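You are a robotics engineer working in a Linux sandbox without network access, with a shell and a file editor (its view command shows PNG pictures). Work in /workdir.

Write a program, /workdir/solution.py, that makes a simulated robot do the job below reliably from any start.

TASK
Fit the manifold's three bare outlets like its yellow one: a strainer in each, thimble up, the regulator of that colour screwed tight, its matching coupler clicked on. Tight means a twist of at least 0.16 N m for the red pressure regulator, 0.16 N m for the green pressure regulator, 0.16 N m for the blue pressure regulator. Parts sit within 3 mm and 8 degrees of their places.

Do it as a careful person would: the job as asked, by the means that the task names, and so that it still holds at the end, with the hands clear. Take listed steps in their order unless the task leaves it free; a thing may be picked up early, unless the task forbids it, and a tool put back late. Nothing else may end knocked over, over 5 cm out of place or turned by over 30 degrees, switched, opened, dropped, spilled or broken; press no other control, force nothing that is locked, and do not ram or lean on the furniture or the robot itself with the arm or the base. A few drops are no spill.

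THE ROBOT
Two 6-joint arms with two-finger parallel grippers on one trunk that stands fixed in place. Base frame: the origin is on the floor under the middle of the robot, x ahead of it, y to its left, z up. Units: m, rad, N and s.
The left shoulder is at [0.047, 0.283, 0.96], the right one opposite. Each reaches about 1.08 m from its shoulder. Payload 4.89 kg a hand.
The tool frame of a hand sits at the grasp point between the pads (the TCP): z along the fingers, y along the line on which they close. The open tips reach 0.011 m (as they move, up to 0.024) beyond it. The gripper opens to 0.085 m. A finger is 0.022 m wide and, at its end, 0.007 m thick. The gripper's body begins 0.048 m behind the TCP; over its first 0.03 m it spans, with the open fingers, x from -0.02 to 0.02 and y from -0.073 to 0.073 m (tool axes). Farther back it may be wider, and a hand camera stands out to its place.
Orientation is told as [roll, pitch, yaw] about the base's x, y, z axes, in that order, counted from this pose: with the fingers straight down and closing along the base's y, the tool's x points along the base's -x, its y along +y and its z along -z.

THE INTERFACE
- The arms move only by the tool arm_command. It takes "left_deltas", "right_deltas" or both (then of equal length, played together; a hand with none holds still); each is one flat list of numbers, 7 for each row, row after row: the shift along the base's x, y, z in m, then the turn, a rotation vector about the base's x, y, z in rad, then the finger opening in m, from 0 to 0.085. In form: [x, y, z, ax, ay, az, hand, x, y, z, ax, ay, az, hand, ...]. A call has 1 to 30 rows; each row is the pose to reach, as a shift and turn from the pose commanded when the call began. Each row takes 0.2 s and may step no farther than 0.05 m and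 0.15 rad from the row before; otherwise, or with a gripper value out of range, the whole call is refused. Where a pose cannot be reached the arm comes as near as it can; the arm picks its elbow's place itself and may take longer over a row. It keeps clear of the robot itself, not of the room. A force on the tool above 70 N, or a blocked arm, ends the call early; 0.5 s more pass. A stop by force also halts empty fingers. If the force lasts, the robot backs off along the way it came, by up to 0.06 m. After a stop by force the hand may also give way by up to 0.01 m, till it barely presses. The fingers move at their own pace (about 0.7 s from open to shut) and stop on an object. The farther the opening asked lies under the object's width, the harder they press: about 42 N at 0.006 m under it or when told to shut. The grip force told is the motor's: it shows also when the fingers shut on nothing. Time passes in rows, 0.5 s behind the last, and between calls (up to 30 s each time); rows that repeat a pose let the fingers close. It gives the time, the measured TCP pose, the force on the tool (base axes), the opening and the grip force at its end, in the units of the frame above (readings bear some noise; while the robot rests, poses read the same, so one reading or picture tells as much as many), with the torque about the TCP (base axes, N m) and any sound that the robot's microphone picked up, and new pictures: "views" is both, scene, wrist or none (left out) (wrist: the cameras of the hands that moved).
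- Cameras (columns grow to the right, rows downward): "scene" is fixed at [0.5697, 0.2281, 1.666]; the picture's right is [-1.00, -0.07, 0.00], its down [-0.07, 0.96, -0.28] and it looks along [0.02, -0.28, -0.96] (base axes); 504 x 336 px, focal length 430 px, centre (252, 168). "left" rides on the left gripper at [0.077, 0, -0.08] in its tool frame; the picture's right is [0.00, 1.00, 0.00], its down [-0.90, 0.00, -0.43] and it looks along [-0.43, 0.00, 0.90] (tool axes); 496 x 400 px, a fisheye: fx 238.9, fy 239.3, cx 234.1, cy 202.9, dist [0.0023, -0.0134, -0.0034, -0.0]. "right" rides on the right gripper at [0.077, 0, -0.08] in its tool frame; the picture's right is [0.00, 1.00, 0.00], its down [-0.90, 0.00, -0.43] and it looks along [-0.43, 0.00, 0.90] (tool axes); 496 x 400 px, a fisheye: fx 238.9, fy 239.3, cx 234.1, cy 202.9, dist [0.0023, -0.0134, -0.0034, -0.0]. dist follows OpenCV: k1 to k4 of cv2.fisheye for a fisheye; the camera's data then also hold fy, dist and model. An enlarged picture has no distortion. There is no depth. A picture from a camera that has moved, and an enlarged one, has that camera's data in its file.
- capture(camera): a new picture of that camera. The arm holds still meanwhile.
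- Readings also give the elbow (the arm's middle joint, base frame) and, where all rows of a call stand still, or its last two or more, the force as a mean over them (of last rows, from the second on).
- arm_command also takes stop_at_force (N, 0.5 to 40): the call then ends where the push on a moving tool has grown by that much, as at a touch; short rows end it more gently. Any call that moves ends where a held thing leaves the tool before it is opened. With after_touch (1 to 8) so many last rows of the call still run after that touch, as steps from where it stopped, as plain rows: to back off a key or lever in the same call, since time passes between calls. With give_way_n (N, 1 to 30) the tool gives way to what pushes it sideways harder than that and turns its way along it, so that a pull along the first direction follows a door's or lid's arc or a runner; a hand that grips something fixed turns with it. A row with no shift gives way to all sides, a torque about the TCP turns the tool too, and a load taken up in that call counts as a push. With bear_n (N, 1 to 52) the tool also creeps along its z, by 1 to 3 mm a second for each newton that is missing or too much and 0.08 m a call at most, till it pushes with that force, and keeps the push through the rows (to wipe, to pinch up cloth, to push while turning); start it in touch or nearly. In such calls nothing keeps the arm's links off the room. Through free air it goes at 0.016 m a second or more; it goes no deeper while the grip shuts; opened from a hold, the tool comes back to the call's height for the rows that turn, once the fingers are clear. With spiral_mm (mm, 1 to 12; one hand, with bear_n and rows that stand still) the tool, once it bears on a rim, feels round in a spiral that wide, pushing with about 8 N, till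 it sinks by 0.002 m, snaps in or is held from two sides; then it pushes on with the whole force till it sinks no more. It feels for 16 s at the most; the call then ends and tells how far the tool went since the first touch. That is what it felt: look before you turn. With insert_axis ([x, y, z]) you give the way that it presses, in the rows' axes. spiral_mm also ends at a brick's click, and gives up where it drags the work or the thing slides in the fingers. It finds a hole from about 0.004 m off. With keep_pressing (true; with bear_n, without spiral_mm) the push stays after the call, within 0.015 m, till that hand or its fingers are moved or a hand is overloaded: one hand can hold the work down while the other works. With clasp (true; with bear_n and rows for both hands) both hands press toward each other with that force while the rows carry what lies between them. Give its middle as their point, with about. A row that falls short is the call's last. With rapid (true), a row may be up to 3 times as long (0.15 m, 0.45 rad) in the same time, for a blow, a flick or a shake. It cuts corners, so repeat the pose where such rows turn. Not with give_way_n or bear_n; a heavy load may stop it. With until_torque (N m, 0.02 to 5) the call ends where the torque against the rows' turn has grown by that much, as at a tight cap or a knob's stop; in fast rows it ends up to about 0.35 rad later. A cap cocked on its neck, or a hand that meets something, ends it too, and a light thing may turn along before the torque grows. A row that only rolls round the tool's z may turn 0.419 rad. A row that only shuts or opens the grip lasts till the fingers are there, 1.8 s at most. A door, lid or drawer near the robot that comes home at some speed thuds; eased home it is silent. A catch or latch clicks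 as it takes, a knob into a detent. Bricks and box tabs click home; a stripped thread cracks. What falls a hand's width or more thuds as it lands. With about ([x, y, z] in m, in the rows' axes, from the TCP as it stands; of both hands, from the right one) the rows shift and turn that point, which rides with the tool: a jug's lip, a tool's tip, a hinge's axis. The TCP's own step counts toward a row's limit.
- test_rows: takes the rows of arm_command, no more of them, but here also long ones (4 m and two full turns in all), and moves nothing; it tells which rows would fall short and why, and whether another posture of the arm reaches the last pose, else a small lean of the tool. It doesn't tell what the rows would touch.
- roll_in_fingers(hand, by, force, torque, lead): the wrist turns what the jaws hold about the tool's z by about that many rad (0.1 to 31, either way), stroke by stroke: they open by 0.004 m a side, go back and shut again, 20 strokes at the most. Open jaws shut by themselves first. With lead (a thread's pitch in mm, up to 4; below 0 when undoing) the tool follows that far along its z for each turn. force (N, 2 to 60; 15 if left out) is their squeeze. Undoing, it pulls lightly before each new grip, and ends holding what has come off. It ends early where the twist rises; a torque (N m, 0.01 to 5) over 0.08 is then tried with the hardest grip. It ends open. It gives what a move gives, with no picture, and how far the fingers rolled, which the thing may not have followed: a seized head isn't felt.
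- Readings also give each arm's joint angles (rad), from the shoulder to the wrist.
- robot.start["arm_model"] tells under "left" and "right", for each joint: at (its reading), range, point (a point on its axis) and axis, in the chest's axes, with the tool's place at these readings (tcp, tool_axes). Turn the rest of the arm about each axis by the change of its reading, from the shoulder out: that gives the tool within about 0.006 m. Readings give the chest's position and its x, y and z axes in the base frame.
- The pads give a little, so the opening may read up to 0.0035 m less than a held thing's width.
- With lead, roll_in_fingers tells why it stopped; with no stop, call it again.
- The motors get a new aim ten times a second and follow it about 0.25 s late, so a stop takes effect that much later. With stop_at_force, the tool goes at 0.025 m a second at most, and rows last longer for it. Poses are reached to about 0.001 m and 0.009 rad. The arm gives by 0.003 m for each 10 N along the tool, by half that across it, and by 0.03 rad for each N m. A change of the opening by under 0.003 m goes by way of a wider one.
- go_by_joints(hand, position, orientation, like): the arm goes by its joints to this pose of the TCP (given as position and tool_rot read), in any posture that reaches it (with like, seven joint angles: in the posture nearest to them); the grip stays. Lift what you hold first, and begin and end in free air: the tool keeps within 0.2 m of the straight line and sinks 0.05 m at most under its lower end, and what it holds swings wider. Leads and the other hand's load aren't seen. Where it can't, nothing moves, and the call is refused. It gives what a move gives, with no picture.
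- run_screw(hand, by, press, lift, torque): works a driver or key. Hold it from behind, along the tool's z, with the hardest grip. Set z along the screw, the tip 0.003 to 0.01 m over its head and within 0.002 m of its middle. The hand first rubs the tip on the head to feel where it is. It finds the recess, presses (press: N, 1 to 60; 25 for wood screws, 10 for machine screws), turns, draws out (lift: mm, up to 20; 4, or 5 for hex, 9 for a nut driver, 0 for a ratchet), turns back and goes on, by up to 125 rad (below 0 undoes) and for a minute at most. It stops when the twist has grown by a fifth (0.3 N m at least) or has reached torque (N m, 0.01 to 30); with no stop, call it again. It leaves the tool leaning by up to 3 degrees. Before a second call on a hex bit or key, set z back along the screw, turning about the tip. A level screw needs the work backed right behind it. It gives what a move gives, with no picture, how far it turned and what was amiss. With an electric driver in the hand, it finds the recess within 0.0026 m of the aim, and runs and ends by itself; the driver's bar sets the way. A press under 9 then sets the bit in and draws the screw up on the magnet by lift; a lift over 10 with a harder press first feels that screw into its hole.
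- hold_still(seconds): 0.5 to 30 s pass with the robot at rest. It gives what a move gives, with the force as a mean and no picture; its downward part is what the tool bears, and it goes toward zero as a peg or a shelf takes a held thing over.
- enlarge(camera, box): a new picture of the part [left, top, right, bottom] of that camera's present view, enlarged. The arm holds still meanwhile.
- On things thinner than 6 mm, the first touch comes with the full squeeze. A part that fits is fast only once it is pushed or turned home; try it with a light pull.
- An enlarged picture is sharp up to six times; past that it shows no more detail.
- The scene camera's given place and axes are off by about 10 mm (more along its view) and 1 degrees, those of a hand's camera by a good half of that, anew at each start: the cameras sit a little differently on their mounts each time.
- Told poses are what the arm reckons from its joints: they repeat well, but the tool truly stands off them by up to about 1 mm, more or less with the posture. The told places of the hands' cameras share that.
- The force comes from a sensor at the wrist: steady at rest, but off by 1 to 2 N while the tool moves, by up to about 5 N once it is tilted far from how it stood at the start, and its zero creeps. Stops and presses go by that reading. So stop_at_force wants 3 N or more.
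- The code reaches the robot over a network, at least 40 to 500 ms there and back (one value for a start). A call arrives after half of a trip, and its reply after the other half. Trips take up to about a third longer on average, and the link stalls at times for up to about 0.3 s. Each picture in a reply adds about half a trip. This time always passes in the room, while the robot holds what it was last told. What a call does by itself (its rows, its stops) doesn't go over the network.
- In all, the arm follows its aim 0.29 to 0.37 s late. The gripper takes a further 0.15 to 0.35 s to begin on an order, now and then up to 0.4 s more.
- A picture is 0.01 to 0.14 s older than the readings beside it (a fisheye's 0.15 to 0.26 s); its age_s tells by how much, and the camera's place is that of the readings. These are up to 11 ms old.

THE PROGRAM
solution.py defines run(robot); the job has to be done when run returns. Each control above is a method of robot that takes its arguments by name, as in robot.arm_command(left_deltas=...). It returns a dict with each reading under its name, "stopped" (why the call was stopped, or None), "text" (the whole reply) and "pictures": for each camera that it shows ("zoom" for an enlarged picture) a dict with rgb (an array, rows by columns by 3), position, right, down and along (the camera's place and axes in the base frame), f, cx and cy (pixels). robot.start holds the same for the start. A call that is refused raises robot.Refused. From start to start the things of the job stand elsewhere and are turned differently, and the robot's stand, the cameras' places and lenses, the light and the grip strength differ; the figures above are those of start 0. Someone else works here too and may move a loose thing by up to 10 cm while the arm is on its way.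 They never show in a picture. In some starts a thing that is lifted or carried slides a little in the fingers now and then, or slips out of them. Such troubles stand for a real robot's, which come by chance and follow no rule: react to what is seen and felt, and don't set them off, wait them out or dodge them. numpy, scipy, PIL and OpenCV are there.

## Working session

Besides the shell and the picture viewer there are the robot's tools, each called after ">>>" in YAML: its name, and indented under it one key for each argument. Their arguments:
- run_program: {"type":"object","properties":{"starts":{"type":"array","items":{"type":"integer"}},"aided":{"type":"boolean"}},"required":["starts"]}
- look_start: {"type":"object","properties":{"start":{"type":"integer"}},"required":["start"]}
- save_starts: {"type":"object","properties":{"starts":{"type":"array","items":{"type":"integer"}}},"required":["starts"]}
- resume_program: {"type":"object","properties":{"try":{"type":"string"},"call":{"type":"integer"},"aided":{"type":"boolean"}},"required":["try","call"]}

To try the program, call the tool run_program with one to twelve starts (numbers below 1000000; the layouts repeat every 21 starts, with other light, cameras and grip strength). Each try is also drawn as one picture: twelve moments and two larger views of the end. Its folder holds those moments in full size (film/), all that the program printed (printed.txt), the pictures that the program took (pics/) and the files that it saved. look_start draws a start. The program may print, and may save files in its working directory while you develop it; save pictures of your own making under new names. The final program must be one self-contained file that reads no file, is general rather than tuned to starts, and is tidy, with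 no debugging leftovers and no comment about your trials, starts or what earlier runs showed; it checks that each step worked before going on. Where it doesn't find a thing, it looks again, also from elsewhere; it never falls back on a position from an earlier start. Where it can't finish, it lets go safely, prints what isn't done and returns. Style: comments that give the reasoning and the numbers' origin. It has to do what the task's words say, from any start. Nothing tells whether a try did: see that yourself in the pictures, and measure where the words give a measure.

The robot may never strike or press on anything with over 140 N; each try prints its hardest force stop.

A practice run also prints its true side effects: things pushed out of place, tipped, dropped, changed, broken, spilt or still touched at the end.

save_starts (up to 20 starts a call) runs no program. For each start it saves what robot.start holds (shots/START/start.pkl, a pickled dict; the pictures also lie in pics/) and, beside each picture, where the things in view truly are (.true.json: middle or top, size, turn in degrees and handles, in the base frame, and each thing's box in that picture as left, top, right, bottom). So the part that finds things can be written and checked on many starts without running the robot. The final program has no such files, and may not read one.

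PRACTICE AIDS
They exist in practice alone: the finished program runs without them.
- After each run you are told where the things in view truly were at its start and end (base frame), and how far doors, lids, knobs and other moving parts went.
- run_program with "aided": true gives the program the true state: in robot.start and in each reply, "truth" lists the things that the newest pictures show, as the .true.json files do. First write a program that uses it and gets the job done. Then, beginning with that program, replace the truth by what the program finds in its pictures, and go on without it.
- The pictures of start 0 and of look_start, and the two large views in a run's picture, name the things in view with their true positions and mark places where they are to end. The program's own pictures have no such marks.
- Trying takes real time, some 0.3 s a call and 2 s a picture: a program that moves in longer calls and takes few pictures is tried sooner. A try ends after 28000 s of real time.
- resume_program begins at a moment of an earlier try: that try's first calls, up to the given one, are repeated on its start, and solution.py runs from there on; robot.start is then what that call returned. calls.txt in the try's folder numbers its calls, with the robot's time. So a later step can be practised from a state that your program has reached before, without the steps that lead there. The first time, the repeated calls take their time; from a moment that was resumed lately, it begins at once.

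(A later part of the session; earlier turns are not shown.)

```bash
cd /workdir; python3 -c "
import json,glob,pickle
for s in range(21):
    T={}
    for c in ('scene','left','right'):
        for t in json.load(open(f'shots/{s}/pics/000_{c}.true.json'))['things']:
            T[(t['name'],tuple(t['centre']))]=t
    d=pickle.load(open(f'shots/{s}/start.pkl','rb'))
    print('start',s,len(T),d['left_position'],d['right_position'], d['chest position'])
    for k,t in sorted(T.items()): print('   ',t['name'],t['centre'],t['size'],t['tilt'],t['foot_top_z'])
"
```

```text
start 0 9 [0.5048, 0.2444, 1.1316] [0.5225, -0.2022, 1.0459] [0.0, 0.0001, 0.9599]
    blue hose coupler [0.706, 0.105, 0.744] [0.028, 0.028, 0.049] 0 [0.72, 0.769]
    blue pressure regulator [0.634, 0.02, 0.752] [0.035, 0.035, 0.064] 0 [0.72, 0.785]
    green hose coupler [0.62, -0.207, 0.744] [0.028, 0.028, 0.049] 0 [0.72, 0.769]
    green pressure regulator [0.693, -0.045, 0.752] [0.035, 0.035, 0.064] 0 [0.72, 0.785]
    red hose coupler [0.691, 0.169, 0.744] [0.028, 0.028, 0.049] 0 [0.72, 0.769]
    red pressure regulator [0.617, -0.134, 0.752] [0.035, 0.035, 0.064] 0 [0.72, 0.785]
    thimble strainer [0.605, 0.152, 0.731] [0.019, 0.019, 0.022] 0 [0.72, 0.742]
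    thimble strainer [0.686, 0.245, 0.731] [0.019, 0.019, 0.022] 0 [0.72, 0.742]
    thimble strainer [0.742, 0.016, 0.731] [0.019, 0.019, 0.022] 0 [0.72, 0.742]
start 1 9 [0.553, 0.3021, 1.0374] [0.5374, -0.1592, 1.1045] [0.0, -0.0001, 0.96]
    blue hose coupler [0.685, -0.113, 0.744] [0.028, 0.028, 0.049] 0 [0.72, 0.769]
    blue pressure regulator [0.885, 0.071, 0.752] [0.035, 0.035, 0.064] 0 [0.72, 0.785]
    green hose coupler [0.743, -0.101, 0.744] [0.028, 0.028, 0.049] 0 [0.72, 0.769]
    green pressure regulator [0.738, 0.011, 0.752] [0.035, 0.035, 0.064] 0 [0.72, 0.785]
    red hose coupler [0.853, 0.253, 0.744] [0.028, 0.028, 0.049] 0 [0.72, 0.769]
    red pressure regulator [0.75, 0.104, 0.752] [0.035, 0.035, 0.064] 0 [0.72, 0.785]
    thimble strainer [0.658, 0.245, 0.731] [0.019, 0.019, 0.022] 0 [0.72, 0.742]
    thimble strainer [0.73, 0.246, 0.731] [0.019, 0.019, 0.022] 0 [0.72, 0.742]
    thimble strainer [0.889, -0.104, 0.731] [0.019, 0.019, 0.022] 0 [0.72, 0.742]
start 2 9 [0.5888, 0.3023, 1.0494] [0.6543, -0.2581, 1.0987] [-0.0002, -0.0001, 0.9599]
    blue hose coupler [0.886, -0.035, 0.744] [0.028, 0.028, 0.049] 0 [0.72, 0.769]
    blue pressure regulator [0.938, 0.174, 0.752] [0.035, 0.035, 0.064] 0 [0.72, 0.785]
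    green hose coupler [0.853, -0.184, 0.744] [0.028, 0.028, 0.049] 0 [0.72, 0.769]
    green pressure regulator [0.872, 0.198, 0.752] [0.035, 0.035, 0.064] 0 [0.72, 0.785]
    red hose coupler [0.769, -0.026, 0.744] [0.028, 0.028, 0.049] 0 [0.72, 0.769]
    red pressure regulator [0.746, 0.095, 0.752] [0.035, 0.035, 0.064] 0 [0.72, 0.785]
    thimble strainer [0.735, -0.144, 0.731] [0.019, 0.019, 0.022] 0 [0.72, 0.742]
    thimble strainer [0.789, -0.098, 0.731] [0.019, 0.019, 0.022] 0 [0.72, 0.742]
    thimble strainer [0.812, 0.297, 0.731] [0.019, 0.019, 0.022] 0 [0.72, 0.742]
start 3 10 [0.5997, 0.1171, 1.0818] [0.5062, -0.243, 1.0912] [0.0001, 0.0001, 0.9599]
    blue hose coupler [0.679, -0.064, 0.744] [0.028, 0.028, 0.049] 0 [0.72, 0.769]
    blue pressure regulator [0.764, -0.09, 0.752] [0.035, 0.035, 0.064] 0 [0.72, 0.785]
    green hose coupler [0.585, -0.232, 0.744] [0.028, 0.028, 0.049] 0 [0.72, 0.769]
    green pressure regulator [0.586, -0.028, 0.752] [0.035, 0.035, 0.064] 0 [0.72, 0.785]
    red hose coupler [0.763, 0.241, 0.744] [0.028, 0.028, 0.049] 0 [0.72, 0.769]
    red pressure regulator [0.605, -0.145, 0.752] [0.035, 0.035, 0.064] 0 [0.72, 0.785]
    sealed battery No. 1 [0.88, 0.05, 0.77] [0.151, 0.065, 0.1] 0 [0.72, 0.82]
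    thimble strainer [0.638, 0.118, 0.731] [0.019, 0.019, 0.022] 0 [0.72, 0.742]
    thimble strainer [0.656, -0.214, 0.731] [0.019, 0.019, 0.022] 0 [0.72, 0.742]
    thimble strainer [0.698, -0.187, 0.731] [0.019, 0.019, 0.022] 0 [0.72, 0.742]
start 4 10 [0.5247, 0.1973, 1.1332] [0.573, -0.239, 1.0632] [-0.0, -0.0, 0.96]
    blue hose coupler [0.592, -0.077, 0.744] [0.028, 0.028, 0.049] 0 [0.72, 0.769]
    blue pressure regulator [0.592, 0.15, 0.752] [0.035, 0.035, 0.064] 0 [0.72, 0.785]
    green hose coupler [0.762, -0.068, 0.744] [0.028, 0.028, 0.049] 0 [0.72, 0.769]
    green pressure regulator [0.671, 0.307, 0.752] [0.035, 0.035, 0.064] 0 [0.72, 0.785]
    red hose coupler [0.71, 0.237, 0.744] [0.028, 0.028, 0.049] 0 [0.72, 0.769]
    red pressure regulator [0.688, -0.309, 0.752] [0.035, 0.035, 0.064] 0 [0.72, 0.785]
    sealed battery No. 2 [0.86, -0.13, 0.77] [0.151, 0.065, 0.1] 0 [0.72, 0.82]
    thimble strainer [0.61, -0.23, 0.731] [0.019, 0.019, 0.022] 0 [0.72, 0.742]
    thimble strainer [0.633, 0.01, 0.731] [0.019, 0.019, 0.022] 0 [0.72, 0.742]
    thimble strainer [0.663, -0.073, 0.731] [0.019, 0.019, 0.022] 0 [0.72, 0.742]
start 5 9 [0.5722, 0.1603, 1.0849] [0.5193, -0.2105, 1.1335] [0.0, -0.0001, 0.9599]
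    blue hose coupler [0.728, -0.092, 0.744] [0.028, 0.028, 0.049] 0 [0.72, 0.769]
    blue pressure regulator [0.772, 0.07, 0.752] [0.035, 0.035, 0.064] 0 [0.72, 0.785]
    green hose coupler [0.656, -0.139, 0.744] [0.028, 0.028, 0.049] 0 [0.72, 0.769]
    green pressure regulator [0.724, 0.197, 0.752] [0.035, 0.035, 0.064] 0 [0.72, 0.785]
    red hose coupler [0.727, 0.366, 0.744] [0.028, 0.028, 0.049] 0 [0.72, 0.769]
    red pressure regulator [0.86, -0.092, 0.752] [0.035, 0.035, 0.064] 0 [0.72, 0.785]
    thimble strainer [0.774, -0.157, 0.731] [0.019, 0.019, 0.022] 0 [0.72, 0.742]
    thimble strainer [0.823, -0.196, 0.731] [0.019, 0.019, 0.022] 0 [0.72, 0.742]
    thimble strainer [0.897, 0.208, 0.731] [0.019, 0.019, 0.022] 0 [0.72, 0.742]
start 6 9 [0.5519, 0.097, 1.0522] [0.4617, -0.4194, 1.0312] [-0.0002, 0.0002, 0.9601]
    blue hose coupler [0.638, -0.372, 0.744] [0.028, 0.028, 0.049] 0 [0.72, 0.769]
    blue pressure regulator [0.686, -0.24, 0.752] [0.035, 0.035, 0.064] 0 [0.72, 0.785]
    green hose coupler [0.723, -0.36, 0.744] [0.028, 0.028, 0.049] 0 [0.72, 0.769]
    green pressure regulator [0.763, -0.113, 0.752] [0.035, 0.035, 0.064] 0 [0.72, 0.785]
    red hose coupler [0.747, 0.107, 0.744] [0.028, 0.028, 0.049] 0 [0.72, 0.769]
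    red pressure regulator [0.659, -0.174, 0.752] [0.035, 0.035, 0.064] 0 [0.72, 0.785]
    thimble strainer [0.711, -0.146, 0.731] [0.019, 0.019, 0.022] 0 [0.72, 0.742]
    thimble strainer [0.728, -0.31, 0.731] [0.019, 0.019, 0.022] 0 [0.72, 0.742]
    thimble strainer [0.753, -0.175, 0.731] [0.019, 0.019, 0.022] 0 [0.72, 0.742]
start 7 9 [0.6057, 0.1977, 1.1073] [0.6233, -0.2498, 1.0665] [-0.0001, 0.0001, 0.9601]
    blue hose coupler [0.712, -0.098, 0.744] [0.028, 0.028, 0.049] 0 [0.72, 0.769]
    blue pressure regulator [0.866, -0.013, 0.752] [0.035, 0.035, 0.064] 0 [0.72, 0.785]
    green hose coupler [0.757, 0.122, 0.744] [0.028, 0.028, 0.049] 0 [0.72, 0.769]
    green pressure regulator [0.659, 0.241, 0.752] [0.035, 0.035, 0.064] 0 [0.72, 0.785]
    red hose coupler [0.731, 0.006, 0.744] [0.028, 0.028, 0.049] 0 [0.72, 0.769]
    red pressure regulator [0.79, -0.153, 0.752] [0.035, 0.035, 0.064] 0 [0.72, 0.785]
    thimble strainer [0.662, -0.159, 0.731] [0.019, 0.019, 0.022] 0 [0.72, 0.742]
    thimble strainer [0.732, -0.275, 0.731] [0.019, 0.019, 0.022] 0 [0.72, 0.742]
    thimble strainer [0.761, -0.043, 0.731] [0.019, 0.019, 0.022] 0 [0.72, 0.742]
start 8 9 [0.5265, 0.1914, 1.063] [0.5303, -0.1814, 1.0721] [-0.0, 0.0001, 0.96]
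    blue hose coupler [0.889, -0.155, 0.744] [0.028, 0.028, 0.049] 0 [0.72, 0.769]
    blue pressure regulator [0.656, 0.094, 0.752] [0.035, 0.035, 0.064] 0 [0.72, 0.785]
    green hose coupler [0.768, -0.092, 0.744] [0.028, 0.028, 0.049] 0 [0.72, 0.769]
    green pressure regulator [0.714, 0.239, 0.752] [0.035, 0.035, 0.064] 0 [0.72, 0.785]
    red hose coupler [0.747, 0.043, 0.744] [0.028, 0.028, 0.049] 0 [0.72, 0.769]
    red pressure regulator [0.772, -0.168, 0.752] [0.035, 0.035, 0.064] 0 [0.72, 0.785]
    thimble strainer [0.64, 0.209, 0.731] [0.019, 0.019, 0.022] 0 [0.72, 0.742]
    thimble strainer [0.657, 0.025, 0.731] [0.019, 0.019, 0.022] 0 [0.72, 0.742]
    thimble strainer [0.696, 0.043, 0.731] [0.019, 0.019, 0.022] 0 [0.72, 0.742]
start 9 9 [0.5163, 0.3022, 1.0394] [0.5678, -0.1699, 1.1193] [0.0, -0.0, 0.96]
    blue hose coupler [0.751, 0.175, 0.744] [0.028, 0.028, 0.049] 0 [0.72, 0.769]
    blue pressure regulator [0.876, 0.032, 0.752] [0.035, 0.035, 0.064] 0 [0.72, 0.785]
    green hose coupler [0.84, -0.173, 0.744] [0.028, 0.028, 0.049] 0 [0.72, 0.769]
    green pressure regulator [0.711, 0.235, 0.752] [0.035, 0.035, 0.064] 0 [0.72, 0.785]
    red hose coupler [0.852, 0.262, 0.744] [0.028, 0.028, 0.049] 0 [0.72, 0.769]
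    red pressure regulator [0.714, -0.11, 0.752] [0.035, 0.035, 0.064] 0 [0.72, 0.785]
    thimble strainer [0.704, -0.023, 0.731] [0.019, 0.019, 0.022] 0 [0.72, 0.742]
    thimble strainer [0.749, -0.223, 0.731] [0.019, 0.019, 0.022] 0 [0.72, 0.742]
    thimble strainer [0.768, 0.079, 0.731] [0.019, 0.019, 0.022] 0 [0.72, 0.742]
start 10 11 [0.5883, 0.2134, 1.0518] [0.6687, -0.417, 1.0297] [0.0002, 0.0, 0.96]
    blue hose coupler [0.629, 0.01, 0.744] [0.028, 0.028, 0.049] 0 [0.72, 0.769]
    blue pressure regulator [0.824, -0.098, 0.752] [0.035, 0.035, 0.064] 0 [0.72, 0.785]
    green hose coupler [0.619, -0.236, 0.744] [0.028, 0.028, 0.049] 0 [0.72, 0.769]
    green pressure regulator [0.81, 0.208, 0.752] [0.035, 0.035, 0.064] 0 [0.72, 0.785]
    measuring jug [0.98, -0.33, 0.792] [0.173, 0.12, 0.145] 0 [0.72, 0.865]
    red hose coupler [0.723, -0.094, 0.744] [0.028, 0.028, 0.049] 0 [0.72, 0.769]
    red pressure regulator [0.693, -0.21, 0.752] [0.035, 0.035, 0.064] 0 [0.72, 0.785]
    sealed battery No. 2 [0.91, -0.18, 0.77] [0.151, 0.065, 0.1] 0 [0.72, 0.82]
    thimble strainer [0.783, 0.125, 0.731] [0.019, 0.019, 0.022] 0 [0.72, 0.742]
    thimble strainer [0.819, -0.224, 0.731] [0.019, 0.019, 0.022] 0 [0.72, 0.742]
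    thimble strainer [0.855, -0.303, 0.731] [0.019, 0.019, 0.022] 0 [0.72, 0.742]
start 11 11 [0.6458, 0.2982, 1.1077] [0.6258, -0.1696, 1.0659] [-0.0, 0.0, 0.96]
    blue hose coupler [0.84, 0.059, 0.744] [0.028, 0.028, 0.049] 0 [0.72, 0.769]
    blue pressure regulator [0.767, 0.296, 0.752] [0.035, 0.035, 0.064] 0 [0.72, 0.785]
    green hose coupler [0.705, 0.196, 0.744] [0.028, 0.028, 0.049] 0 [0.72, 0.769]
    green pressure regulator [0.827, 0.164, 0.752] [0.035, 0.035, 0.064] 0 [0.72, 0.785]
    measuring jug [0.98, -0.18, 0.792] [0.173, 0.12, 0.145] 0 [0.72, 0.865]
    red hose coupler [0.633, -0.019, 0.744] [0.028, 0.028, 0.049] 0 [0.72, 0.769]
    red pressure regulator [0.627, 0.069, 0.752] [0.035, 0.035, 0.064] 0 [0.72, 0.785]
    sealed battery No. 2 [0.91, -0.03, 0.77] [0.151, 0.065, 0.1] 0 [0.72, 0.82]
    thimble strainer [0.625, 0.209, 0.731] [0.019, 0.019, 0.022] 0 [0.72, 0.742]
    thimble strainer [0.699, 0.135, 0.731] [0.019, 0.019, 0.022] 0 [0.72, 0.742]
    thimble strainer [0.737, 0.013, 0.731] [0.019, 0.019, 0.022] 0 [0.72, 0.742]
start 12 10 [0.4355, 0.4749, 1.0503] [0.4741, 0.0188, 1.1007] [0.0002, 0.0002, 0.9601]
    blue hose coupler [0.734, 0.41, 0.744] [0.028, 0.028, 0.049] 0 [0.72, 0.769]
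    blue pressure regulator [0.719, 0.533, 0.752] [0.035, 0.035, 0.064] 0 [0.72, 0.785]
    green hose coupler [0.777, 0.362, 0.744] [0.028, 0.028, 0.049] 0 [0.72, 0.769]
    green pressure regulator [0.355, 0.704, 0.752] [0.035, 0.035, 0.064] 0 [0.72, 0.785]
    red hose coupler [0.598, 0.385, 0.744] [0.028, 0.028, 0.049] 0 [0.72, 0.769]
    red pressure regulator [0.52, 0.517, 0.752] [0.035, 0.035, 0.064] 0 [0.72, 0.785]
    sealed battery No. 1 [0.658, 0.728, 0.77] [0.151, 0.065, 0.1] 0 [0.72, 0.82]
    thimble strainer [0.472, 0.464, 0.731] [0.019, 0.019, 0.022] 0 [0.72, 0.742]
    thimble strainer [0.51, 0.427, 0.731] [0.019, 0.019, 0.022] 0 [0.72, 0.742]
    thimble strainer [0.628, 0.321, 0.731] [0.019, 0.019, 0.022] 0 [0.72, 0.742]
start 13 12 [0.5934, 0.2843, 1.0845] [0.5939, -0.2345, 1.0634] [0.0, -0.0001, 0.9602]
    blue hose coupler [0.499, -0.191, 0.744] [0.028, 0.028, 0.049] 0 [0.72, 0.769]
    blue pressure regulator [0.634, 0.006, 0.752] [0.035, 0.035, 0.064] 0 [0.72, 0.785]
    green hose coupler [0.736, 0.012, 0.744] [0.028, 0.028, 0.049] 0 [0.72, 0.769]
    green pressure regulator [0.534, 0.057, 0.752] [0.035, 0.035, 0.064] 0 [0.72, 0.785]
    measuring jug [0.88, -0.23, 0.792] [0.173, 0.12, 0.145] 0 [0.72, 0.865]
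    red hose coupler [0.74, 0.144, 0.744] [0.028, 0.028, 0.049] 0 [0.72, 0.769]
    red pressure regulator [0.564, -0.186, 0.752] [0.035, 0.035, 0.064] 0 [0.72, 0.785]
    sealed battery No. 1 [0.83, 0.1, 0.77] [0.151, 0.065, 0.1] 0 [0.72, 0.82]
    sealed battery No. 2 [0.81, -0.08, 0.77] [0.151, 0.065, 0.1] 0 [0.72, 0.82]
    thimble strainer [0.563, -0.013, 0.731] [0.019, 0.019, 0.022] 0 [0.72, 0.742]
    thimble strainer [0.582, -0.056, 0.731] [0.019, 0.019, 0.022] 0 [0.72, 0.742]
    thimble strainer [0.637, 0.171, 0.731] [0.019, 0.019, 0.022] 0 [0.72, 0.742]
start 14 9 [0.5876, 0.2815, 1.1321] [0.6433, -0.2357, 1.0914] [0.0002, 0.0, 0.96]
    blue hose coupler [0.95, -0.204, 0.744] [0.028, 0.028, 0.049] 0 [0.72, 0.769]
    blue pressure regulator [0.931, -0.021, 0.752] [0.035, 0.035, 0.064] 0 [0.72, 0.785]
    green hose coupler [0.797, -0.055, 0.744] [0.028, 0.028, 0.049] 0 [0.72, 0.769]
    green pressure regulator [0.767, 0.19, 0.752] [0.035, 0.035, 0.064] 0 [0.72, 0.785]
    red hose coupler [0.714, 0.269, 0.744] [0.028, 0.028, 0.049] 0 [0.72, 0.769]
    red pressure regulator [0.723, -0.23, 0.752] [0.035, 0.035, 0.064] 0 [0.72, 0.785]
    thimble strainer [0.777, -0.15, 0.731] [0.019, 0.019, 0.022] 0 [0.72, 0.742]
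    thimble strainer [0.817, 0.252, 0.731] [0.019, 0.019, 0.022] 0 [0.72, 0.742]
    thimble strainer [0.835, -0.15, 0.731] [0.019, 0.019, 0.022] 0 [0.72, 0.742]
start 15 9 [0.5324, 0.1762, 1.1056] [0.5616, -0.4095, 1.1032] [-0.0, 0.0002, 0.9599]
    blue hose coupler [0.724, -0.246, 0.744] [0.028, 0.028, 0.049] 0 [0.72, 0.769]
    blue pressure regulator [0.801, 0.044, 0.752] [0.035, 0.035, 0.064] 0 [0.72, 0.785]
    green hose coupler [0.709, -0.087, 0.744] [0.028, 0.028, 0.049] 0 [0.72, 0.769]
    green pressure regulator [0.748, -0.16, 0.752] [0.035, 0.035, 0.064] 0 [0.72, 0.785]
    red hose coupler [0.856, 0.159, 0.744] [0.028, 0.028, 0.049] 0 [0.72, 0.769]
    red pressure regulator [0.69, 0.07, 0.752] [0.035, 0.035, 0.064] 0 [0.72, 0.785]
    thimble strainer [0.776, -0.22, 0.731] [0.019, 0.019, 0.022] 0 [0.72, 0.742]
    thimble strainer [0.836, -0.04, 0.731] [0.019, 0.019, 0.022] 0 [0.72, 0.742]
    thimble strainer [0.906, -0.222, 0.731] [0.019, 0.019, 0.022] 0 [0.72, 0.742]
start 16 11 [0.5595, 0.313, 1.0642] [0.6637, -0.166, 1.0285] [0.0, 0.0, 0.9598]
    blue hose coupler [0.738, -0.094, 0.744] [0.028, 0.028, 0.049] 0 [0.72, 0.769]
    blue pressure regulator [0.618, 0.298, 0.752] [0.035, 0.035, 0.064] 0 [0.72, 0.785]
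    green hose coupler [0.662, 0.143, 0.744] [0.028, 0.028, 0.049] 0 [0.72, 0.769]
    green pressure regulator [0.659, 0.066, 0.752] [0.035, 0.035, 0.064] 0 [0.72, 0.785]
    measuring jug [0.98, -0.13, 0.792] [0.173, 0.12, 0.145] 0 [0.72, 0.865]
    red hose coupler [0.712, 0.407, 0.744] [0.028, 0.028, 0.049] 0 [0.72, 0.769]
    red pressure regulator [0.662, -0.174, 0.752] [0.035, 0.035, 0.064] 0 [0.72, 0.785]
    sealed battery No. 2 [0.91, 0.02, 0.77] [0.151, 0.065, 0.1] 0 [0.72, 0.82]
    thimble strainer [0.688, 0.238, 0.731] [0.019, 0.019, 0.022] 0 [0.72, 0.742]
    thimble strainer [0.795, 0.286, 0.731] [0.019, 0.019, 0.022] 0 [0.72, 0.742]
    thimble strainer [0.838, 0.058, 0.731] [0.019, 0.019, 0.022] 0 [0.72, 0.742]
start 17 10 [0.6229, 0.2097, 1.0714] [0.5869, -0.3226, 1.1179] [0.0001, 0.0002, 0.9601]
    blue hose coupler [0.697, -0.267, 0.744] [0.028, 0.028, 0.049] 0 [0.72, 0.769]
    blue pressure regulator [0.837, 0.013, 0.752] [0.035, 0.035, 0.064] 0 [0.72, 0.785]
    green hose coupler [0.831, -0.155, 0.744] [0.028, 0.028, 0.049] 0 [0.72, 0.769]
    green pressure regulator [0.83, -0.065, 0.752] [0.035, 0.035, 0.064] 0 [0.72, 0.785]
    red hose coupler [0.685, 0.068, 0.744] [0.028, 0.028, 0.049] 0 [0.72, 0.769]
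    red pressure regulator [0.746, -0.179, 0.752] [0.035, 0.035, 0.064] 0 [0.72, 0.785]
    sealed battery No. 1 [0.93, 0.1, 0.77] [0.151, 0.065, 0.1] 0 [0.72, 0.82]
    thimble strainer [0.653, 0.122, 0.731] [0.019, 0.019, 0.022] 0 [0.72, 0.742]
    thimble strainer [0.696, 0.258, 0.731] [0.019, 0.019, 0.022] 0 [0.72, 0.742]
    thimble strainer [0.701, -0.033, 0.731] [0.019, 0.019, 0.022] 0 [0.72, 0.742]
start 18 15 [0.5722, 0.2543, 1.0514] [0.5764, -0.1788, 1.0507] [0.0001, 0.0001, 0.96]
    blue hose coupler [0.493, 0.115, 0.744] [0.028, 0.028, 0.049] 0 [0.72, 0.769]
    blue pressure regulator [0.642, 0.121, 0.752] [0.035, 0.035, 0.064] 0 [0.72, 0.785]
    green hose coupler [0.54, -0.009, 0.744] [0.028, 0.028, 0.049] 0 [0.72, 0.769]
    green pressure regulator [0.506, -0.132, 0.752] [0.035, 0.035, 0.064] 0 [0.72, 0.785]
    measuring jug [0.78, -0.23, 0.792] [0.173, 0.12, 0.145] 0 [0.72, 0.865]Traceback (most recent call last):
  File "<string>", line 10, in <module>
    for k,t in sorted(T.items()): print('   ',t['name'],t['centre'],t['size'],t['tilt'],t['foot_top_z'])
                                                                    ~^^^^^^^^
KeyError: 'size'
```

```bash
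cd /workdir; python3 -c "
import json,glob,pickle
for s in range(18,21):
    T={}
    for c in ('scene','left','right'):
        for t in json.load(open(f'shots/{s}/pics/000_{c}.true.json'))['things']:
            T[(t['name'],tuple(t.get('centre',t.get('top',[]))))]=t
    d=pickle.load(open(f'shots/{s}/start.pkl','rb'))
    print('start',s,len(T),d['left_position'],d['right_position'], d['chest position'])
    for k,t in sorted(T.items()): print('   ',t)
"
python3 -c "
import pickle,cv2,numpy as np
ims=[]
for s in range(9,21):
    d=pickle.load(open(f'shots/{s}/start.pkl','rb'))
    ims.append(d['pictures']['scene']['rgb'])
m=np.vstack([np.hstack(ims[i:i+3]) for i in (0,3,6,9)])
cv2.imwrite('pics/m.png',m[:,:,::-1])
"
```

```text
start 18 15 [0.5722, 0.2543, 1.0514] [0.5764, -0.1788, 1.0507] [0.0001, 0.0001, 0.96]
    {'name': 'blue hose coupler', 'centre': [0.493, 0.115, 0.744], 'size': [0.028, 0.028, 0.049], 'yaw': -63.0, 'tilt': 0, 'foot_top_z': [0.72, 0.769], 'box': [382, 96, 408, 117]}
    {'name': 'blue pressure regulator', 'centre': [0.642, 0.121, 0.752], 'size': [0.035, 0.035, 0.064], 'yaw': -100.0, 'tilt': 0, 'foot_top_z': [0.72, 0.785], 'box': [373, 170, 401, 195]}
    {'name': 'green hose coupler', 'centre': [0.54, -0.009, 0.744], 'size': [0.028, 0.028, 0.049], 'yaw': 87.0, 'tilt': 0, 'foot_top_z': [0.72, 0.769], 'box': [321, 113, 344, 133]}
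    {'name': 'green pressure regulator', 'centre': [0.506, -0.132, 0.752], 'size': [0.035, 0.035, 0.064], 'yaw': 51.0, 'tilt': 0, 'foot_top_z': [0.72, 0.785], 'box': [250, 86, 275, 109]}
    {'name': 'measuring jug', 'centre': [0.78, -0.23, 0.792], 'size': [0.173, 0.12, 0.145], 'yaw': 70.0, 'tilt': 0, 'foot_top_z': [0.72, 0.865], 'handles': [[0.807, -0.155, 0.8]], 'box': [143, 215, 251, 314]}
    {'name': 'red array lead', 'centre': [0.69, 0.507, 0.723], 'corners': [[0.726, 0.346, 0.723], [0.664, 0.74, 0.729], [0.664, 0.74, 0.729], [0.671, 0.347, 0.723]], 'top_z': 0.729, 'box': [435, 185, 498, 221]}
    {'name': 'red hose coupler', 'centre': [0.542, 0.198, 0.744], 'size': [0.028, 0.028, 0.049], 'yaw': -26.0, 'tilt': 0, 'foot_top_z': [0.72, 0.769], 'box': [410, 128, 432, 147]}
    {'name': 'red pressure regulator', 'centre': [0.501, -0.238, 0.752], 'size': [0.035, 0.035, 0.064], 'yaw': -22.0, 'tilt': 0, 'foot_top_z': [0.72, 0.785], 'box': [181, 83, 208, 106]}
    {'name': 'sealed battery No. 1', 'centre': [0.73, 0.1, 0.77], 'size': [0.151, 0.065, 0.1], 'yaw': -86.0, 'tilt': 0, 'foot_top_z': [0.72, 0.82], 'box': [332, 202, 417, 262]}
    {'name': 'sealed battery No. 2', 'centre': [0.71, -0.08, 0.77], 'size': [0.151, 0.065, 0.1], 'yaw': -93.0, 'tilt': 0, 'foot_top_z': [0.72, 0.82], 'box': [243, 192, 342, 255]}
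    {'name': 'sponge', 'centre': [0.86, -0.06, 0.736], 'corners': [[0.897, -0.099, 0.723], [0.882, -0.011, 0.723], [0.823, -0.021, 0.723], [0.838, -0.109, 0.737]], 'top_z': 0.752, 'box': [263, 254, 311, 292]}
    {'name': 'tape measure', 'centre': [0.85, 0.1, 0.753], 'size': [0.072, 0.032, 0.067], 'yaw': -60.0, 'tilt': 1, 'foot_top_z': [0.72, 0.787], 'box': [348, 257, 372, 282]}
    {'name': 'thimble strainer', 'centre': [0.417, 0.135, 0.731], 'size': [0.019, 0.019, 0.022], 'yaw': -54.0, 'tilt': 0, 'foot_top_z': [0.72, 0.742], 'box': [393, 63, 409, 78]}
    {'name': 'thimble strainer', 'centre': [0.531, -0.068, 0.731], 'size': [0.019, 0.019, 0.022], 'yaw': -86.0, 'tilt': 0, 'foot_top_z': [0.72, 0.742], 'box': [293, 109, 306, 121]}
    {'name': 'thimble strainer', 'centre': [0.598, -0.225, 0.731], 'size': [0.019, 0.019, 0.022], 'yaw': -156.0, 'tilt': 0, 'foot_top_z': [0.72, 0.742], 'box': [199, 146, 211, 157]}
start 19 9 [0.5125, 0.3196, 1.0885] [0.5471, -0.1218, 1.116] [-0.0001, 0.0001, 0.96]
    {'name': 'blue hose coupler', 'centre': [0.667, 0.107, 0.744], 'size': [0.028, 0.028, 0.049], 'yaw': 102.0, 'tilt': 0, 'foot_top_z': [0.72, 0.769], 'box': [330, 188, 345, 205]}
    {'name': 'blue pressure regulator', 'centre': [0.718, 0.028, 0.752], 'size': [0.035, 0.035, 0.064], 'yaw': 14.0, 'tilt': 0, 'foot_top_z': [0.72, 0.785], 'box': [293, 207, 312, 231]}
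    {'name': 'green hose coupler', 'centre': [0.782, 0.018, 0.744], 'size': [0.028, 0.028, 0.049], 'yaw': -26.0, 'tilt': 0, 'foot_top_z': [0.72, 0.769], 'box': [287, 232, 301, 252]}
    {'name': 'green pressure regulator', 'centre': [0.86, 0.061, 0.752], 'size': [0.035, 0.035, 0.064], 'yaw': 74.0, 'tilt': 0, 'foot_top_z': [0.72, 0.785], 'box': [297, 263, 314, 281]}
    {'name': 'red hose coupler', 'centre': [0.842, 0.303, 0.744], 'size': [0.028, 0.028, 0.049], 'yaw': -2.0, 'tilt': 0, 'foot_top_z': [0.72, 0.769], 'box': [378, 246, 393, 264]}
    {'name': 'red pressure regulator', 'centre': [0.869, -0.115, 0.752], 'size': [0.035, 0.035, 0.064], 'yaw': 96.0, 'tilt': 0, 'foot_top_z': [0.72, 0.785], 'box': [232, 261, 244, 285]}
    {'name': 'thimble strainer', 'centre': [0.681, 0.32, 0.731], 'size': [0.019, 0.019, 0.022], 'yaw': -137.0, 'tilt': 0, 'foot_top_z': [0.72, 0.742], 'box': [401, 196, 409, 205]}
    {'name': 'thimble strainer', 'centre': [0.787, 0.271, 0.731], 'size': [0.019, 0.019, 0.022], 'yaw': -45.0, 'tilt': 0, 'foot_top_z': [0.72, 0.742], 'box': [376, 232, 385, 242]}
    {'name': 'thimble strainer', 'centre': [0.89, -0.184, 0.731], 'size': [0.019, 0.019, 0.022], 'yaw': 68.0, 'tilt': 0, 'foot_top_z': [0.72, 0.742], 'box': [207, 270, 215, 279]}
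start 20 11 [0.4958, 0.2614, 1.1217] [0.5126, -0.2273, 1.0888] [0.0001, -0.0001, 0.9601]
    {'name': 'blue hose coupler', 'centre': [0.545, -0.083, 0.744], 'size': [0.028, 0.028, 0.049], 'yaw': -135.0, 'tilt': 0, 'foot_top_z': [0.72, 0.769], 'box': [295, 148, 312, 165]}
    {'name': 'blue pressure regulator', 'centre': [0.446, 0.018, 0.752], 'size': [0.035, 0.035, 0.064], 'yaw': 164.0, 'tilt': 0, 'foot_top_z': [0.72, 0.785], 'box': [342, 101, 371, 122]}
    {'name': 'green hose coupler', 'centre': [0.652, 0.141, 0.744], 'size': [0.028, 0.028, 0.049], 'yaw': -98.0, 'tilt': 0, 'foot_top_z': [0.72, 0.769], 'box': [377, 197, 393, 213]}
    {'name': 'green pressure regulator', 'centre': [0.521, 0.279, 0.752], 'size': [0.035, 0.035, 0.064], 'yaw': 147.0, 'tilt': 0, 'foot_top_z': [0.72, 0.785], 'box': [423, 148, 447, 168]}
    {'name': 'measuring jug', 'centre': [0.78, -0.13, 0.792], 'size': [0.173, 0.12, 0.145], 'yaw': 70.0, 'tilt': 0, 'foot_top_z': [0.72, 0.865], 'handles': [[0.807, -0.055, 0.8]], 'box': [239, 231, 316, 314]}
    {'name': 'red hose coupler', 'centre': [0.533, 0.07, 0.744], 'size': [0.028, 0.028, 0.049], 'yaw': -41.0, 'tilt': 0, 'foot_top_z': [0.72, 0.769], 'box': [361, 147, 381, 163]}
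    {'name': 'red pressure regulator', 'centre': [0.428, -0.103, 0.752], 'size': [0.035, 0.035, 0.064], 'yaw': -23.0, 'tilt': 0, 'foot_top_z': [0.72, 0.785], 'box': [285, 86, 310, 107]}
    {'name': 'sealed battery No. 1', 'centre': [0.73, 0.2, 0.77], 'size': [0.151, 0.065, 0.1], 'yaw': -86.0, 'tilt': 0, 'foot_top_z': [0.72, 0.82], 'box': [368, 215, 432, 265]}
    {'name': 'thimble strainer', 'centre': [0.478, -0.093, 0.731], 'size': [0.019, 0.019, 0.022], 'yaw': 110.0, 'tilt': 0, 'foot_top_z': [0.72, 0.742], 'box': [295, 116, 306, 127]}
    {'name': 'thimble strainer', 'centre': [0.609, 0.248, 0.731], 'size': [0.019, 0.019, 0.022], 'yaw': -126.0, 'tilt': 0, 'foot_top_z': [0.72, 0.742]}
    {'name': 'thimble strainer', 'centre': [0.614, -0.046, 0.731], 'size': [0.019, 0.019, 0.022], 'yaw': -169.0, 'tilt': 0, 'foot_top_z': [0.72, 0.742], 'box': [310, 183, 321, 193]}
```

View /workdir/pics/m.png

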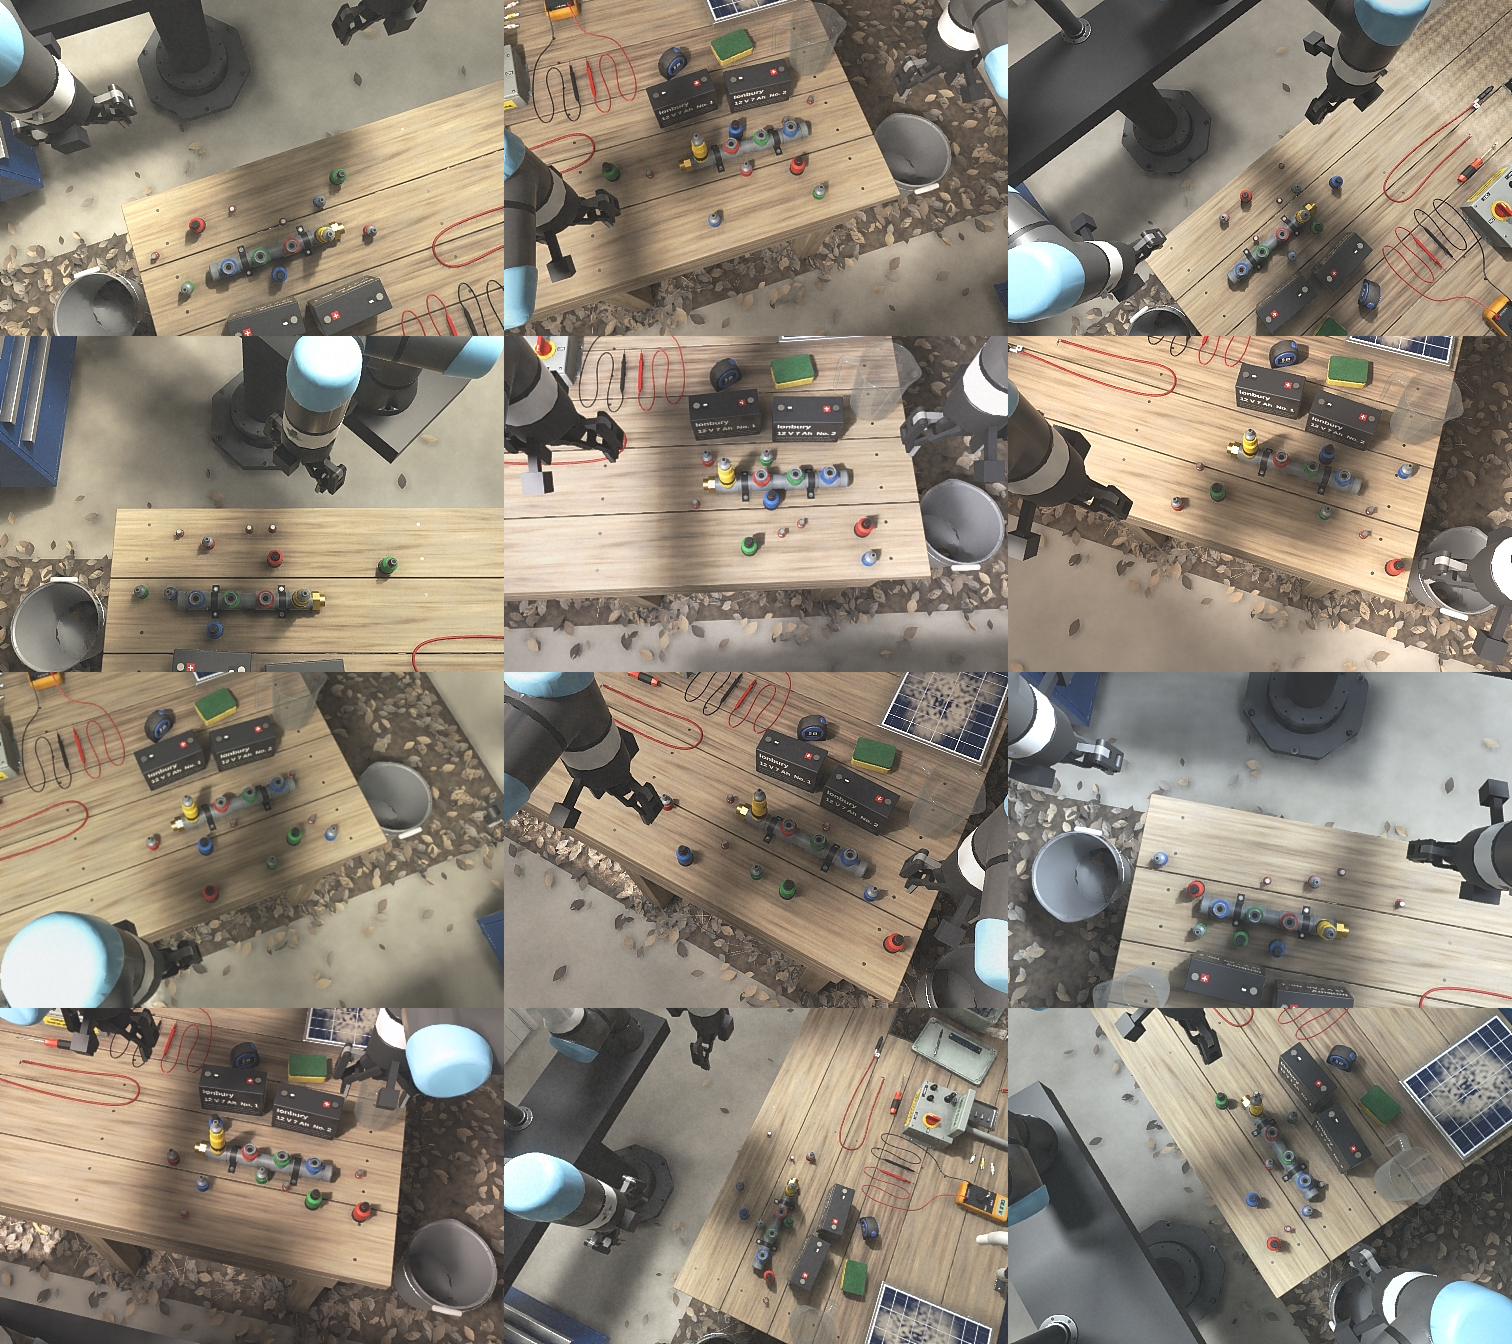

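```bash
cd /workdir; mkdir -p dev; cat > dev/base.py <<'EOF'
import numpy as np, cv2, pickle
from scipy.spatial.transform import Rotation as Rot
R0 = np.diag([-1.0, 1.0, -1.0])
def tool_R(rpy):
    return Rot.from_euler('xyz', rpy).as_matrix() @ R0
class Bot:
    def __init__(s, robot):
        s.r = robot; s.last = robot.start; s.n = 0
        s.w = {'left': min(0.085, robot.start['left_width']), 'right': min(0.085, robot.start['right_width'])}
    def pose(s, h):
        return np.array(s.last[h + '_position']), tool_R(s.last[h + '_tool_rot'])
    def call(s, name, **kw):
        o = getattr(s.r, name)(**kw)
        if 'left_position' in o or 'right_position' in o:
            s.last = {**s.last, **o}
        return o
    def move(s, h, p=None, R=None, w=None, step=0.04, turn=0.14, hold=0, **kw):
        p0, R_0 = s.pose(h)
        p = p0 if p is None else np.array(p, float); R = R_0 if R is None else R
        if w is not None: s.w[h] = w
        d = p - p0; rv = Rot.from_matrix(R @ R_0.T).as_rotvec()
        n = max(1, int(np.ceil(max(np.linalg.norm(d) / step, np.linalg.norm(rv) / turn))))
        if n + hold > 30:
            s.move(h, p0 + d / 2, Rot.from_rotvec(rv / 2).as_matrix() @ R_0, w, step, turn)
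            return s.move(h, p, R, w, step, turn, hold, **kw)
        rows = []
        for i in list(range(1, n + 1)) + [n] * hold:
            rows += [*(d * i / n), *(rv * i / n), s.w[h]]
        return s.call('arm_command', **{h + '_deltas': [float(x) for x in rows]}, **kw)
    def save(s, name, pic):
        pickle.dump(pic, open(name + '.pkl', 'wb'))
        cv2.imwrite(name + '.png', pic['rgb'][:, :, ::-1])
def project(pic, P):
    d = np.asarray(P, float) - pic['position']
    x, y, z = d @ pic['right'], d @ pic['down'], d @ pic['along']
    if pic.get('model') == 'fisheye':
        r = np.hypot(x, y); th = np.arctan2(r, z); k = pic['dist']
        td = th * (1 + k[0] * th**2 + k[1] * th**4 + k[2] * th**6 + k[3] * th**8)
        s = td / np.maximum(r, 1e-12)
        return np.stack([pic['cx'] + pic['f'] * x * s, pic['cy'] + pic['fy'] * y * s], -1)
    return np.stack([pic['cx'] + pic['f'] * x / z, pic['cy'] + pic.get('fy', pic['f']) * y / z], -1)
EOF
cat dev/base.py > solution.py; cat >> solution.py <<'EOF'
def run(robot):
    b = Bot(robot)
    print(robot.start.get('truth'))
    h = 'right'
    o = b.move(h, [0.70, -0.03, 0.93], R0, views='wrist'); print(o['text']); print(o.keys())
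    b.save('a', o['pictures'][h])
    o = b.move(h, [0.78, -0.05, 0.86], R0, views='wrist', hold=2); print(o['text'])
    pic = o['pictures'][h]; b.save('b', pic)
    def zoom(name, P, half):
        u, v = project(b.pic, P)
        o = robot.enlarge(camera=h, box=[float(u - half), float(v - half), float(u + half), float(v + half)])
        z = o['pictures']['zoom']; print(name, o['text'], {k: (v if k != 'rgb' else v.shape) for k, v in z.items()})
        b.save(name, z)
    b.pic = pic
    zoom('z1', [0.775, -0.06, 0.77], 50)
    zoom('z2', [0.742, 0.016, 0.731], 30)
    zoom('z3', [0.693, -0.045, 0.752], 50)
    o = b.move(h, [0.72, 0.0, 0.93], R0)
    R = Rot.from_euler('y', -0.7).as_matrix() @ R0
    o = b.move(h, [0.72, 0.06, 0.87], R, views='wrist', hold=2); print(o['text'])
    b.pic = o['pictures'][h]; b.save('c', b.pic)
    zoom('z4', [0.785, 0.08, 0.79], 50)
    zoom('z5', [0.785, 0.0, 0.77], 50)
    o = b.move(h, [0.56, 0.10, 0.87], R)
    o = b.move(h, [0.60, 0.12, 0.80], R, views='wrist', hold=2); print(o['text'])
    b.pic = o['pictures'][h]; b.save('d', b.pic)
    zoom('z6', [0.706, 0.105, 0.744], 40)
    zoom('z7', [0.605, 0.152, 0.731], 30)
    zoom('z8', [0.634, 0.02, 0.752], 45)
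    zoom('z9', [0.785, 0.08, 0.79], 50)
    zoom('z10', [0.785, 0.0, 0.77], 40)
    o = robot.enlarge(camera='scene', box=[130, 110, 214, 166]); z = o['pictures']['zoom']; b.save('z11', z); print(o['text'], {k: (v if k != 'rgb' else v.shape) for k, v in z.items()})
EOF
```

```text
(no output)
```

>>> run_program:
  starts: [0]
  aided: true

```text
start 0: the program ran to its end; ended at 14 s after 17 calls; force stops 0; side effects: none; picture: runs/004_start0/film.png
truly, at the start (base frame, m): thimble strainer middle [0.686, 0.245, 0.731], turned 5.0 degrees; thimble strainer middle [0.742, 0.016, 0.731], turned -27.0 degrees; thimble strainer middle [0.605, 0.152, 0.731], turned -29.0 degrees; red pressure regulator middle [0.617, -0.134, 0.752], turned -59.0 degrees; red hose coupler middle [0.691, 0.169, 0.744], turned 37.0 degrees; green pressure regulator middle [0.693, -0.045, 0.752], turned -22.0 degrees; green hose coupler middle [0.62, -0.207, 0.744], turned 42.0 degrees; blue pressure regulator middle [0.634, 0.02, 0.752], turned -19.0 degrees; blue hose coupler middle [0.706, 0.105, 0.744], turned -174.0 degrees
truly, at the end (base frame, m): thimble strainer middle [0.686, 0.245, 0.731], turned 5.0 degrees; thimble strainer middle [0.742, 0.016, 0.731], turned -27.0 degrees; thimble strainer middle [0.605, 0.152, 0.731], turned -29.0 degrees; red pressure regulator middle [0.617, -0.134, 0.752], turned -59.0 degrees; red hose coupler middle [0.691, 0.169, 0.744], turned 37.0 degrees; green pressure regulator middle [0.693, -0.045, 0.752], turned -22.0 degrees; green hose coupler middle [0.62, -0.207, 0.744], turned 42.0 degrees; blue pressure regulator middle [0.634, 0.02, 0.752], turned -19.0 degrees; blue hose coupler middle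 [0.706, 0.105, 0.744], turned -174.0 degrees; sealed battery No. 1 middle [0.93, 0.1, 0.77], turned -86.0 degrees; sealed battery No. 2 middle [0.91, -0.08, 0.77], turned -93.0 degrees
wrist_torque: [0.01, -0.01, 0.03]
left_width: 0.0852
left_finger_force: 0.0
left_joint angles: [0.093, -0.079, 0.0, 1.674, 1.597, 1.571, 0.093]
left_elbow: [0.0261, 0.416, 1.3839]
right_position: [0.5994, 0.1201, 0.8007]
right_tool_rot: [-0.005, -0.702, 0.004]
right_force: [0.0, -0.8, 2.8]
right_mean force: [0.16, -0.6, 2.59]
right_wrist_torque: [0.14, 0.23, 0.19]
right_width: 0.0852
right_finger_force: 0.0
right_joint angles: [0.75, 0.853, 0.0, 1.616, 3.019, 2.03, 0.618]
right_elbow: [0.2891, -0.196, 1.2401]
right joints allow a turn about the tool's z of: [2.443, -3.665]
chest position: [0.0, 0.0001, 0.9599]
chest axes: [[1.0, 0.0, 0.0], [0.0, 1.0, 0.0], [0.0, 0.0, 1.0]]
z6 5.95 times; it has an f, cx and cy of its own {'position': array([0.4898, 0.1204, 0.8129]), 'right': array([ 0.0021,  1.    , -0.0045]), 'down': array([0.4115, 0.0032, 0.9114]), 'along': array([ 0.9114, -0.0038, -0.4115]), 'f': 1422.2, 'cx': 345.7, 'cy': 75.3, 'age_s': 0.181, 'rgb': (496, 496, 3)}
z7 7.44 times; it has an f, cx and cy of its own {'position': array([0.4898, 0.1204, 0.8129]), 'right': array([ 0.0022,  1.    , -0.0045]), 'down': array([0.4115, 0.0031, 0.9114]), 'along': array([ 0.9114, -0.0039, -0.4115]), 'f': 1777.0, 'cx': -177.0, 'cy': 607.8, 'age_s': 0.188, 'rgb': (496, 496, 3)}
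z8 3.65 times; it has an f, cx and cy of its own {'position': array([0.4898, 0.1204, 0.8129]), 'right': array([ 0.0023,  1.    , -0.0045]), 'down': array([0.4115, 0.0032, 0.9114]), 'along': array([ 0.9114, -0.0039, -0.4115]), 'f': 872.1, 'cx': 841.9, 'cy': 224.7, 'age_s': 0.193, 'rgb': (496, 496, 3)}
z9 4.05 times; it has an f, cx and cy of its own {'position': array([0.4898, 0.1204, 0.8129]), 'right': array([ 0.0023,  1.    , -0.0045]), 'down': array([0.4115, 0.0032, 0.9114]), 'along': array([ 0.9114, -0.0039, -0.4115]), 'f': 967.0, 'cx': 404.2, 'cy': -131.7, 'age_s': 0.177, 'rgb': (496, 496, 3)}
z10 4.65 times; it has an f, cx and cy of its own {'position': array([0.4898, 0.1204, 0.8129]), 'right': array([ 0.0022,  1.    , -0.0045]), 'down': array([0.4116, 0.0032, 0.9114]), 'along': array([ 0.9114, -0.0039, -0.4115]), 'f': 1112.0, 'cx': 743.5, 'cy': -97.6, 'age_s': 0.185, 'rgb': (496, 496, 3)}
6.00 times; it has an f, cx and cy of its own {'position': array([0.5697, 0.2281, 1.666 ]), 'right': array([-0.9972, -0.0747,  0.    ]), 'down': array([-0.0717,  0.9563, -0.2833]), 'along': array([ 0.0212, -0.2825, -0.959 ]), 'f': 2580.2, 'cx': 732.0, 'cy': 348.0, 'age_s': 0.031, 'rgb': (336, 504, 3)}
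```

```bash
cd /workdir/runs/004_start0; ls -R . | head -80; cat calls.txt; head -c 3000 printed.txt | tail -c 1500; python3 -c "
import cv2,numpy as np
def L(n): return cv2.resize(cv2.imread(n+'.png'),(496,496)) if n[0]=='z' else cv2.copyMakeBorder(cv2.imread(n+'.png'),0,96,0,0,0)
cv2.imwrite('/workdir/pics/m.png',np.vstack([np.hstack([L(n) for n in r]) for r in (['a','b','c'],['z1','z2','z3'])]))
cv2.imwrite('/workdir/pics/m2.png',np.vstack([np.hstack([L(n) for n in r]) for r in (['z4','z5','d'],['z6','z7','z8'],['z9','z10','z11'])]))
"
```

```text
.:
a.pkl
a.png
b.pkl
b.png
c.pkl
c.png
calls.txt
d.pkl
d.png
film
film.png
pics
printed.txt
solution.py
z1.pkl
z1.png
z10.pkl
z10.png
z11.pkl
z11.png
z2.pkl
z2.png
z3.pkl
z3.png
z4.pkl
z4.png
z5.pkl
z5.png
z6.pkl
z6.png
z7.pkl
z7.png
z8.pkl
z8.png
z9.pkl
z9.png

./film:
00_0s.png
01_0s.png
02_6s.png
03_6s.png
04_6s.png
05_6s.png
06_13s.png
07_13s.png
08_13s.png
09_13s.png
10_14s.png
11_14s.png

./pics:
000_left.json
000_left.png
000_right.json
000_right.png
000_scene.json
000_scene.png
001_right.json
001_right.png
002_right.json
002_right.png
003_zoom.json
003_zoom.png
004_zoom.json
004_zoom.png
005_zoom.json
005_zoom.png
008_right.json
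008_right.png
009_zoom.json
009_zoom.png
010_zoom.json
010_zoom.png
012_right.json
012_right.png
014_zoom.json
014_zoom.png
015_zoom.json
1 2.1 s arm_command
2 4.0 s arm_command
3 4.2 s enlarge
4 4.5 s enlarge
5 4.7 s enlarge
6 6.2 s arm_command
7 8.6 s arm_command
8 8.8 s enlarge
9 9.1 s enlarge
10 10.9 s arm_command
11 12.7 s arm_command
12 12.9 s enlarge
13 13.1 s enlarge
14 13.4 s enlarge
15 13.6 s enlarge
16 13.9 s enlarge
17 14.1 s enlarge
 0.04]
left_width: 0.0852
left_finger_force: 0.1
left_joint angles: [0.093, -0.079, 0.0, 1.676, 1.599, 1.571, 0.094]
left_elbow: [0.0261, 0.416, 1.3839]
right_position: [0.6995, -0.03, 0.9299]
right_tool_rot: [-0.002, 0.002, 0.003]
right_force: [0.2, 0.8, 1.2]
right_wrist_torque: [-0.1, 0.01, 0.0]
right_width: 0.0852
right_finger_force: 0.0
right_joint angles: [0.368, 0.672, 0.0, 1.211, 1.881, 1.573, 0.365]
right_elbow: [0.3041, -0.3179, 1.2929]
right joints allow a turn about the tool's z of: [2.618, -3.316]
chest position: [-0.0001, 0.0001, 0.9599]
chest axes: [[1.0, 0.0001, 0.0001], [-0.0001, 1.0, 0.0], [-0.0001, 0.0, 1.0]]
dict_keys(['stopped', 'text', 'time_s', 'left_position', 'left_tool_rot', 'left_force', 'left_wrist_torque', 'left_width', 'left_finger_force', 'left_joint angles', 'left_elbow', 'right_position', 'right_tool_rot', 'right_force', 'right_wrist_torque', 'right_width', 'right_finger_force', 'right_joint angles', 'right_elbow', "right joints allow a turn about the tool's z of", 'chest position', 'chest axes', 'truth', 'pictures'])
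time_s: 4.0
left_position: [0.5049, 0.2444, 1.1316]
left_tool_rot: [0.0, -0.002, 0.002]
left_force: [-0.6, -0.1, -0.3]
left_mean force: [-0.34, -0.17, 0.1]
left_wrist_torque: [0.01, -0.09, 0.0]
left_width: 0.0852
left_finger_force: 0.0
left_joint angles: [0.093, -0.079, 0.0, 1.676, 1.597, 1.571, 0.093]
left_elbow: [0.0261, 0.416, 1.3839]
right_position: [0.7798, -0.0501, 0.8594]
right_tool_rot: [0.0, -0.004, -0.005]
right_force: [
```

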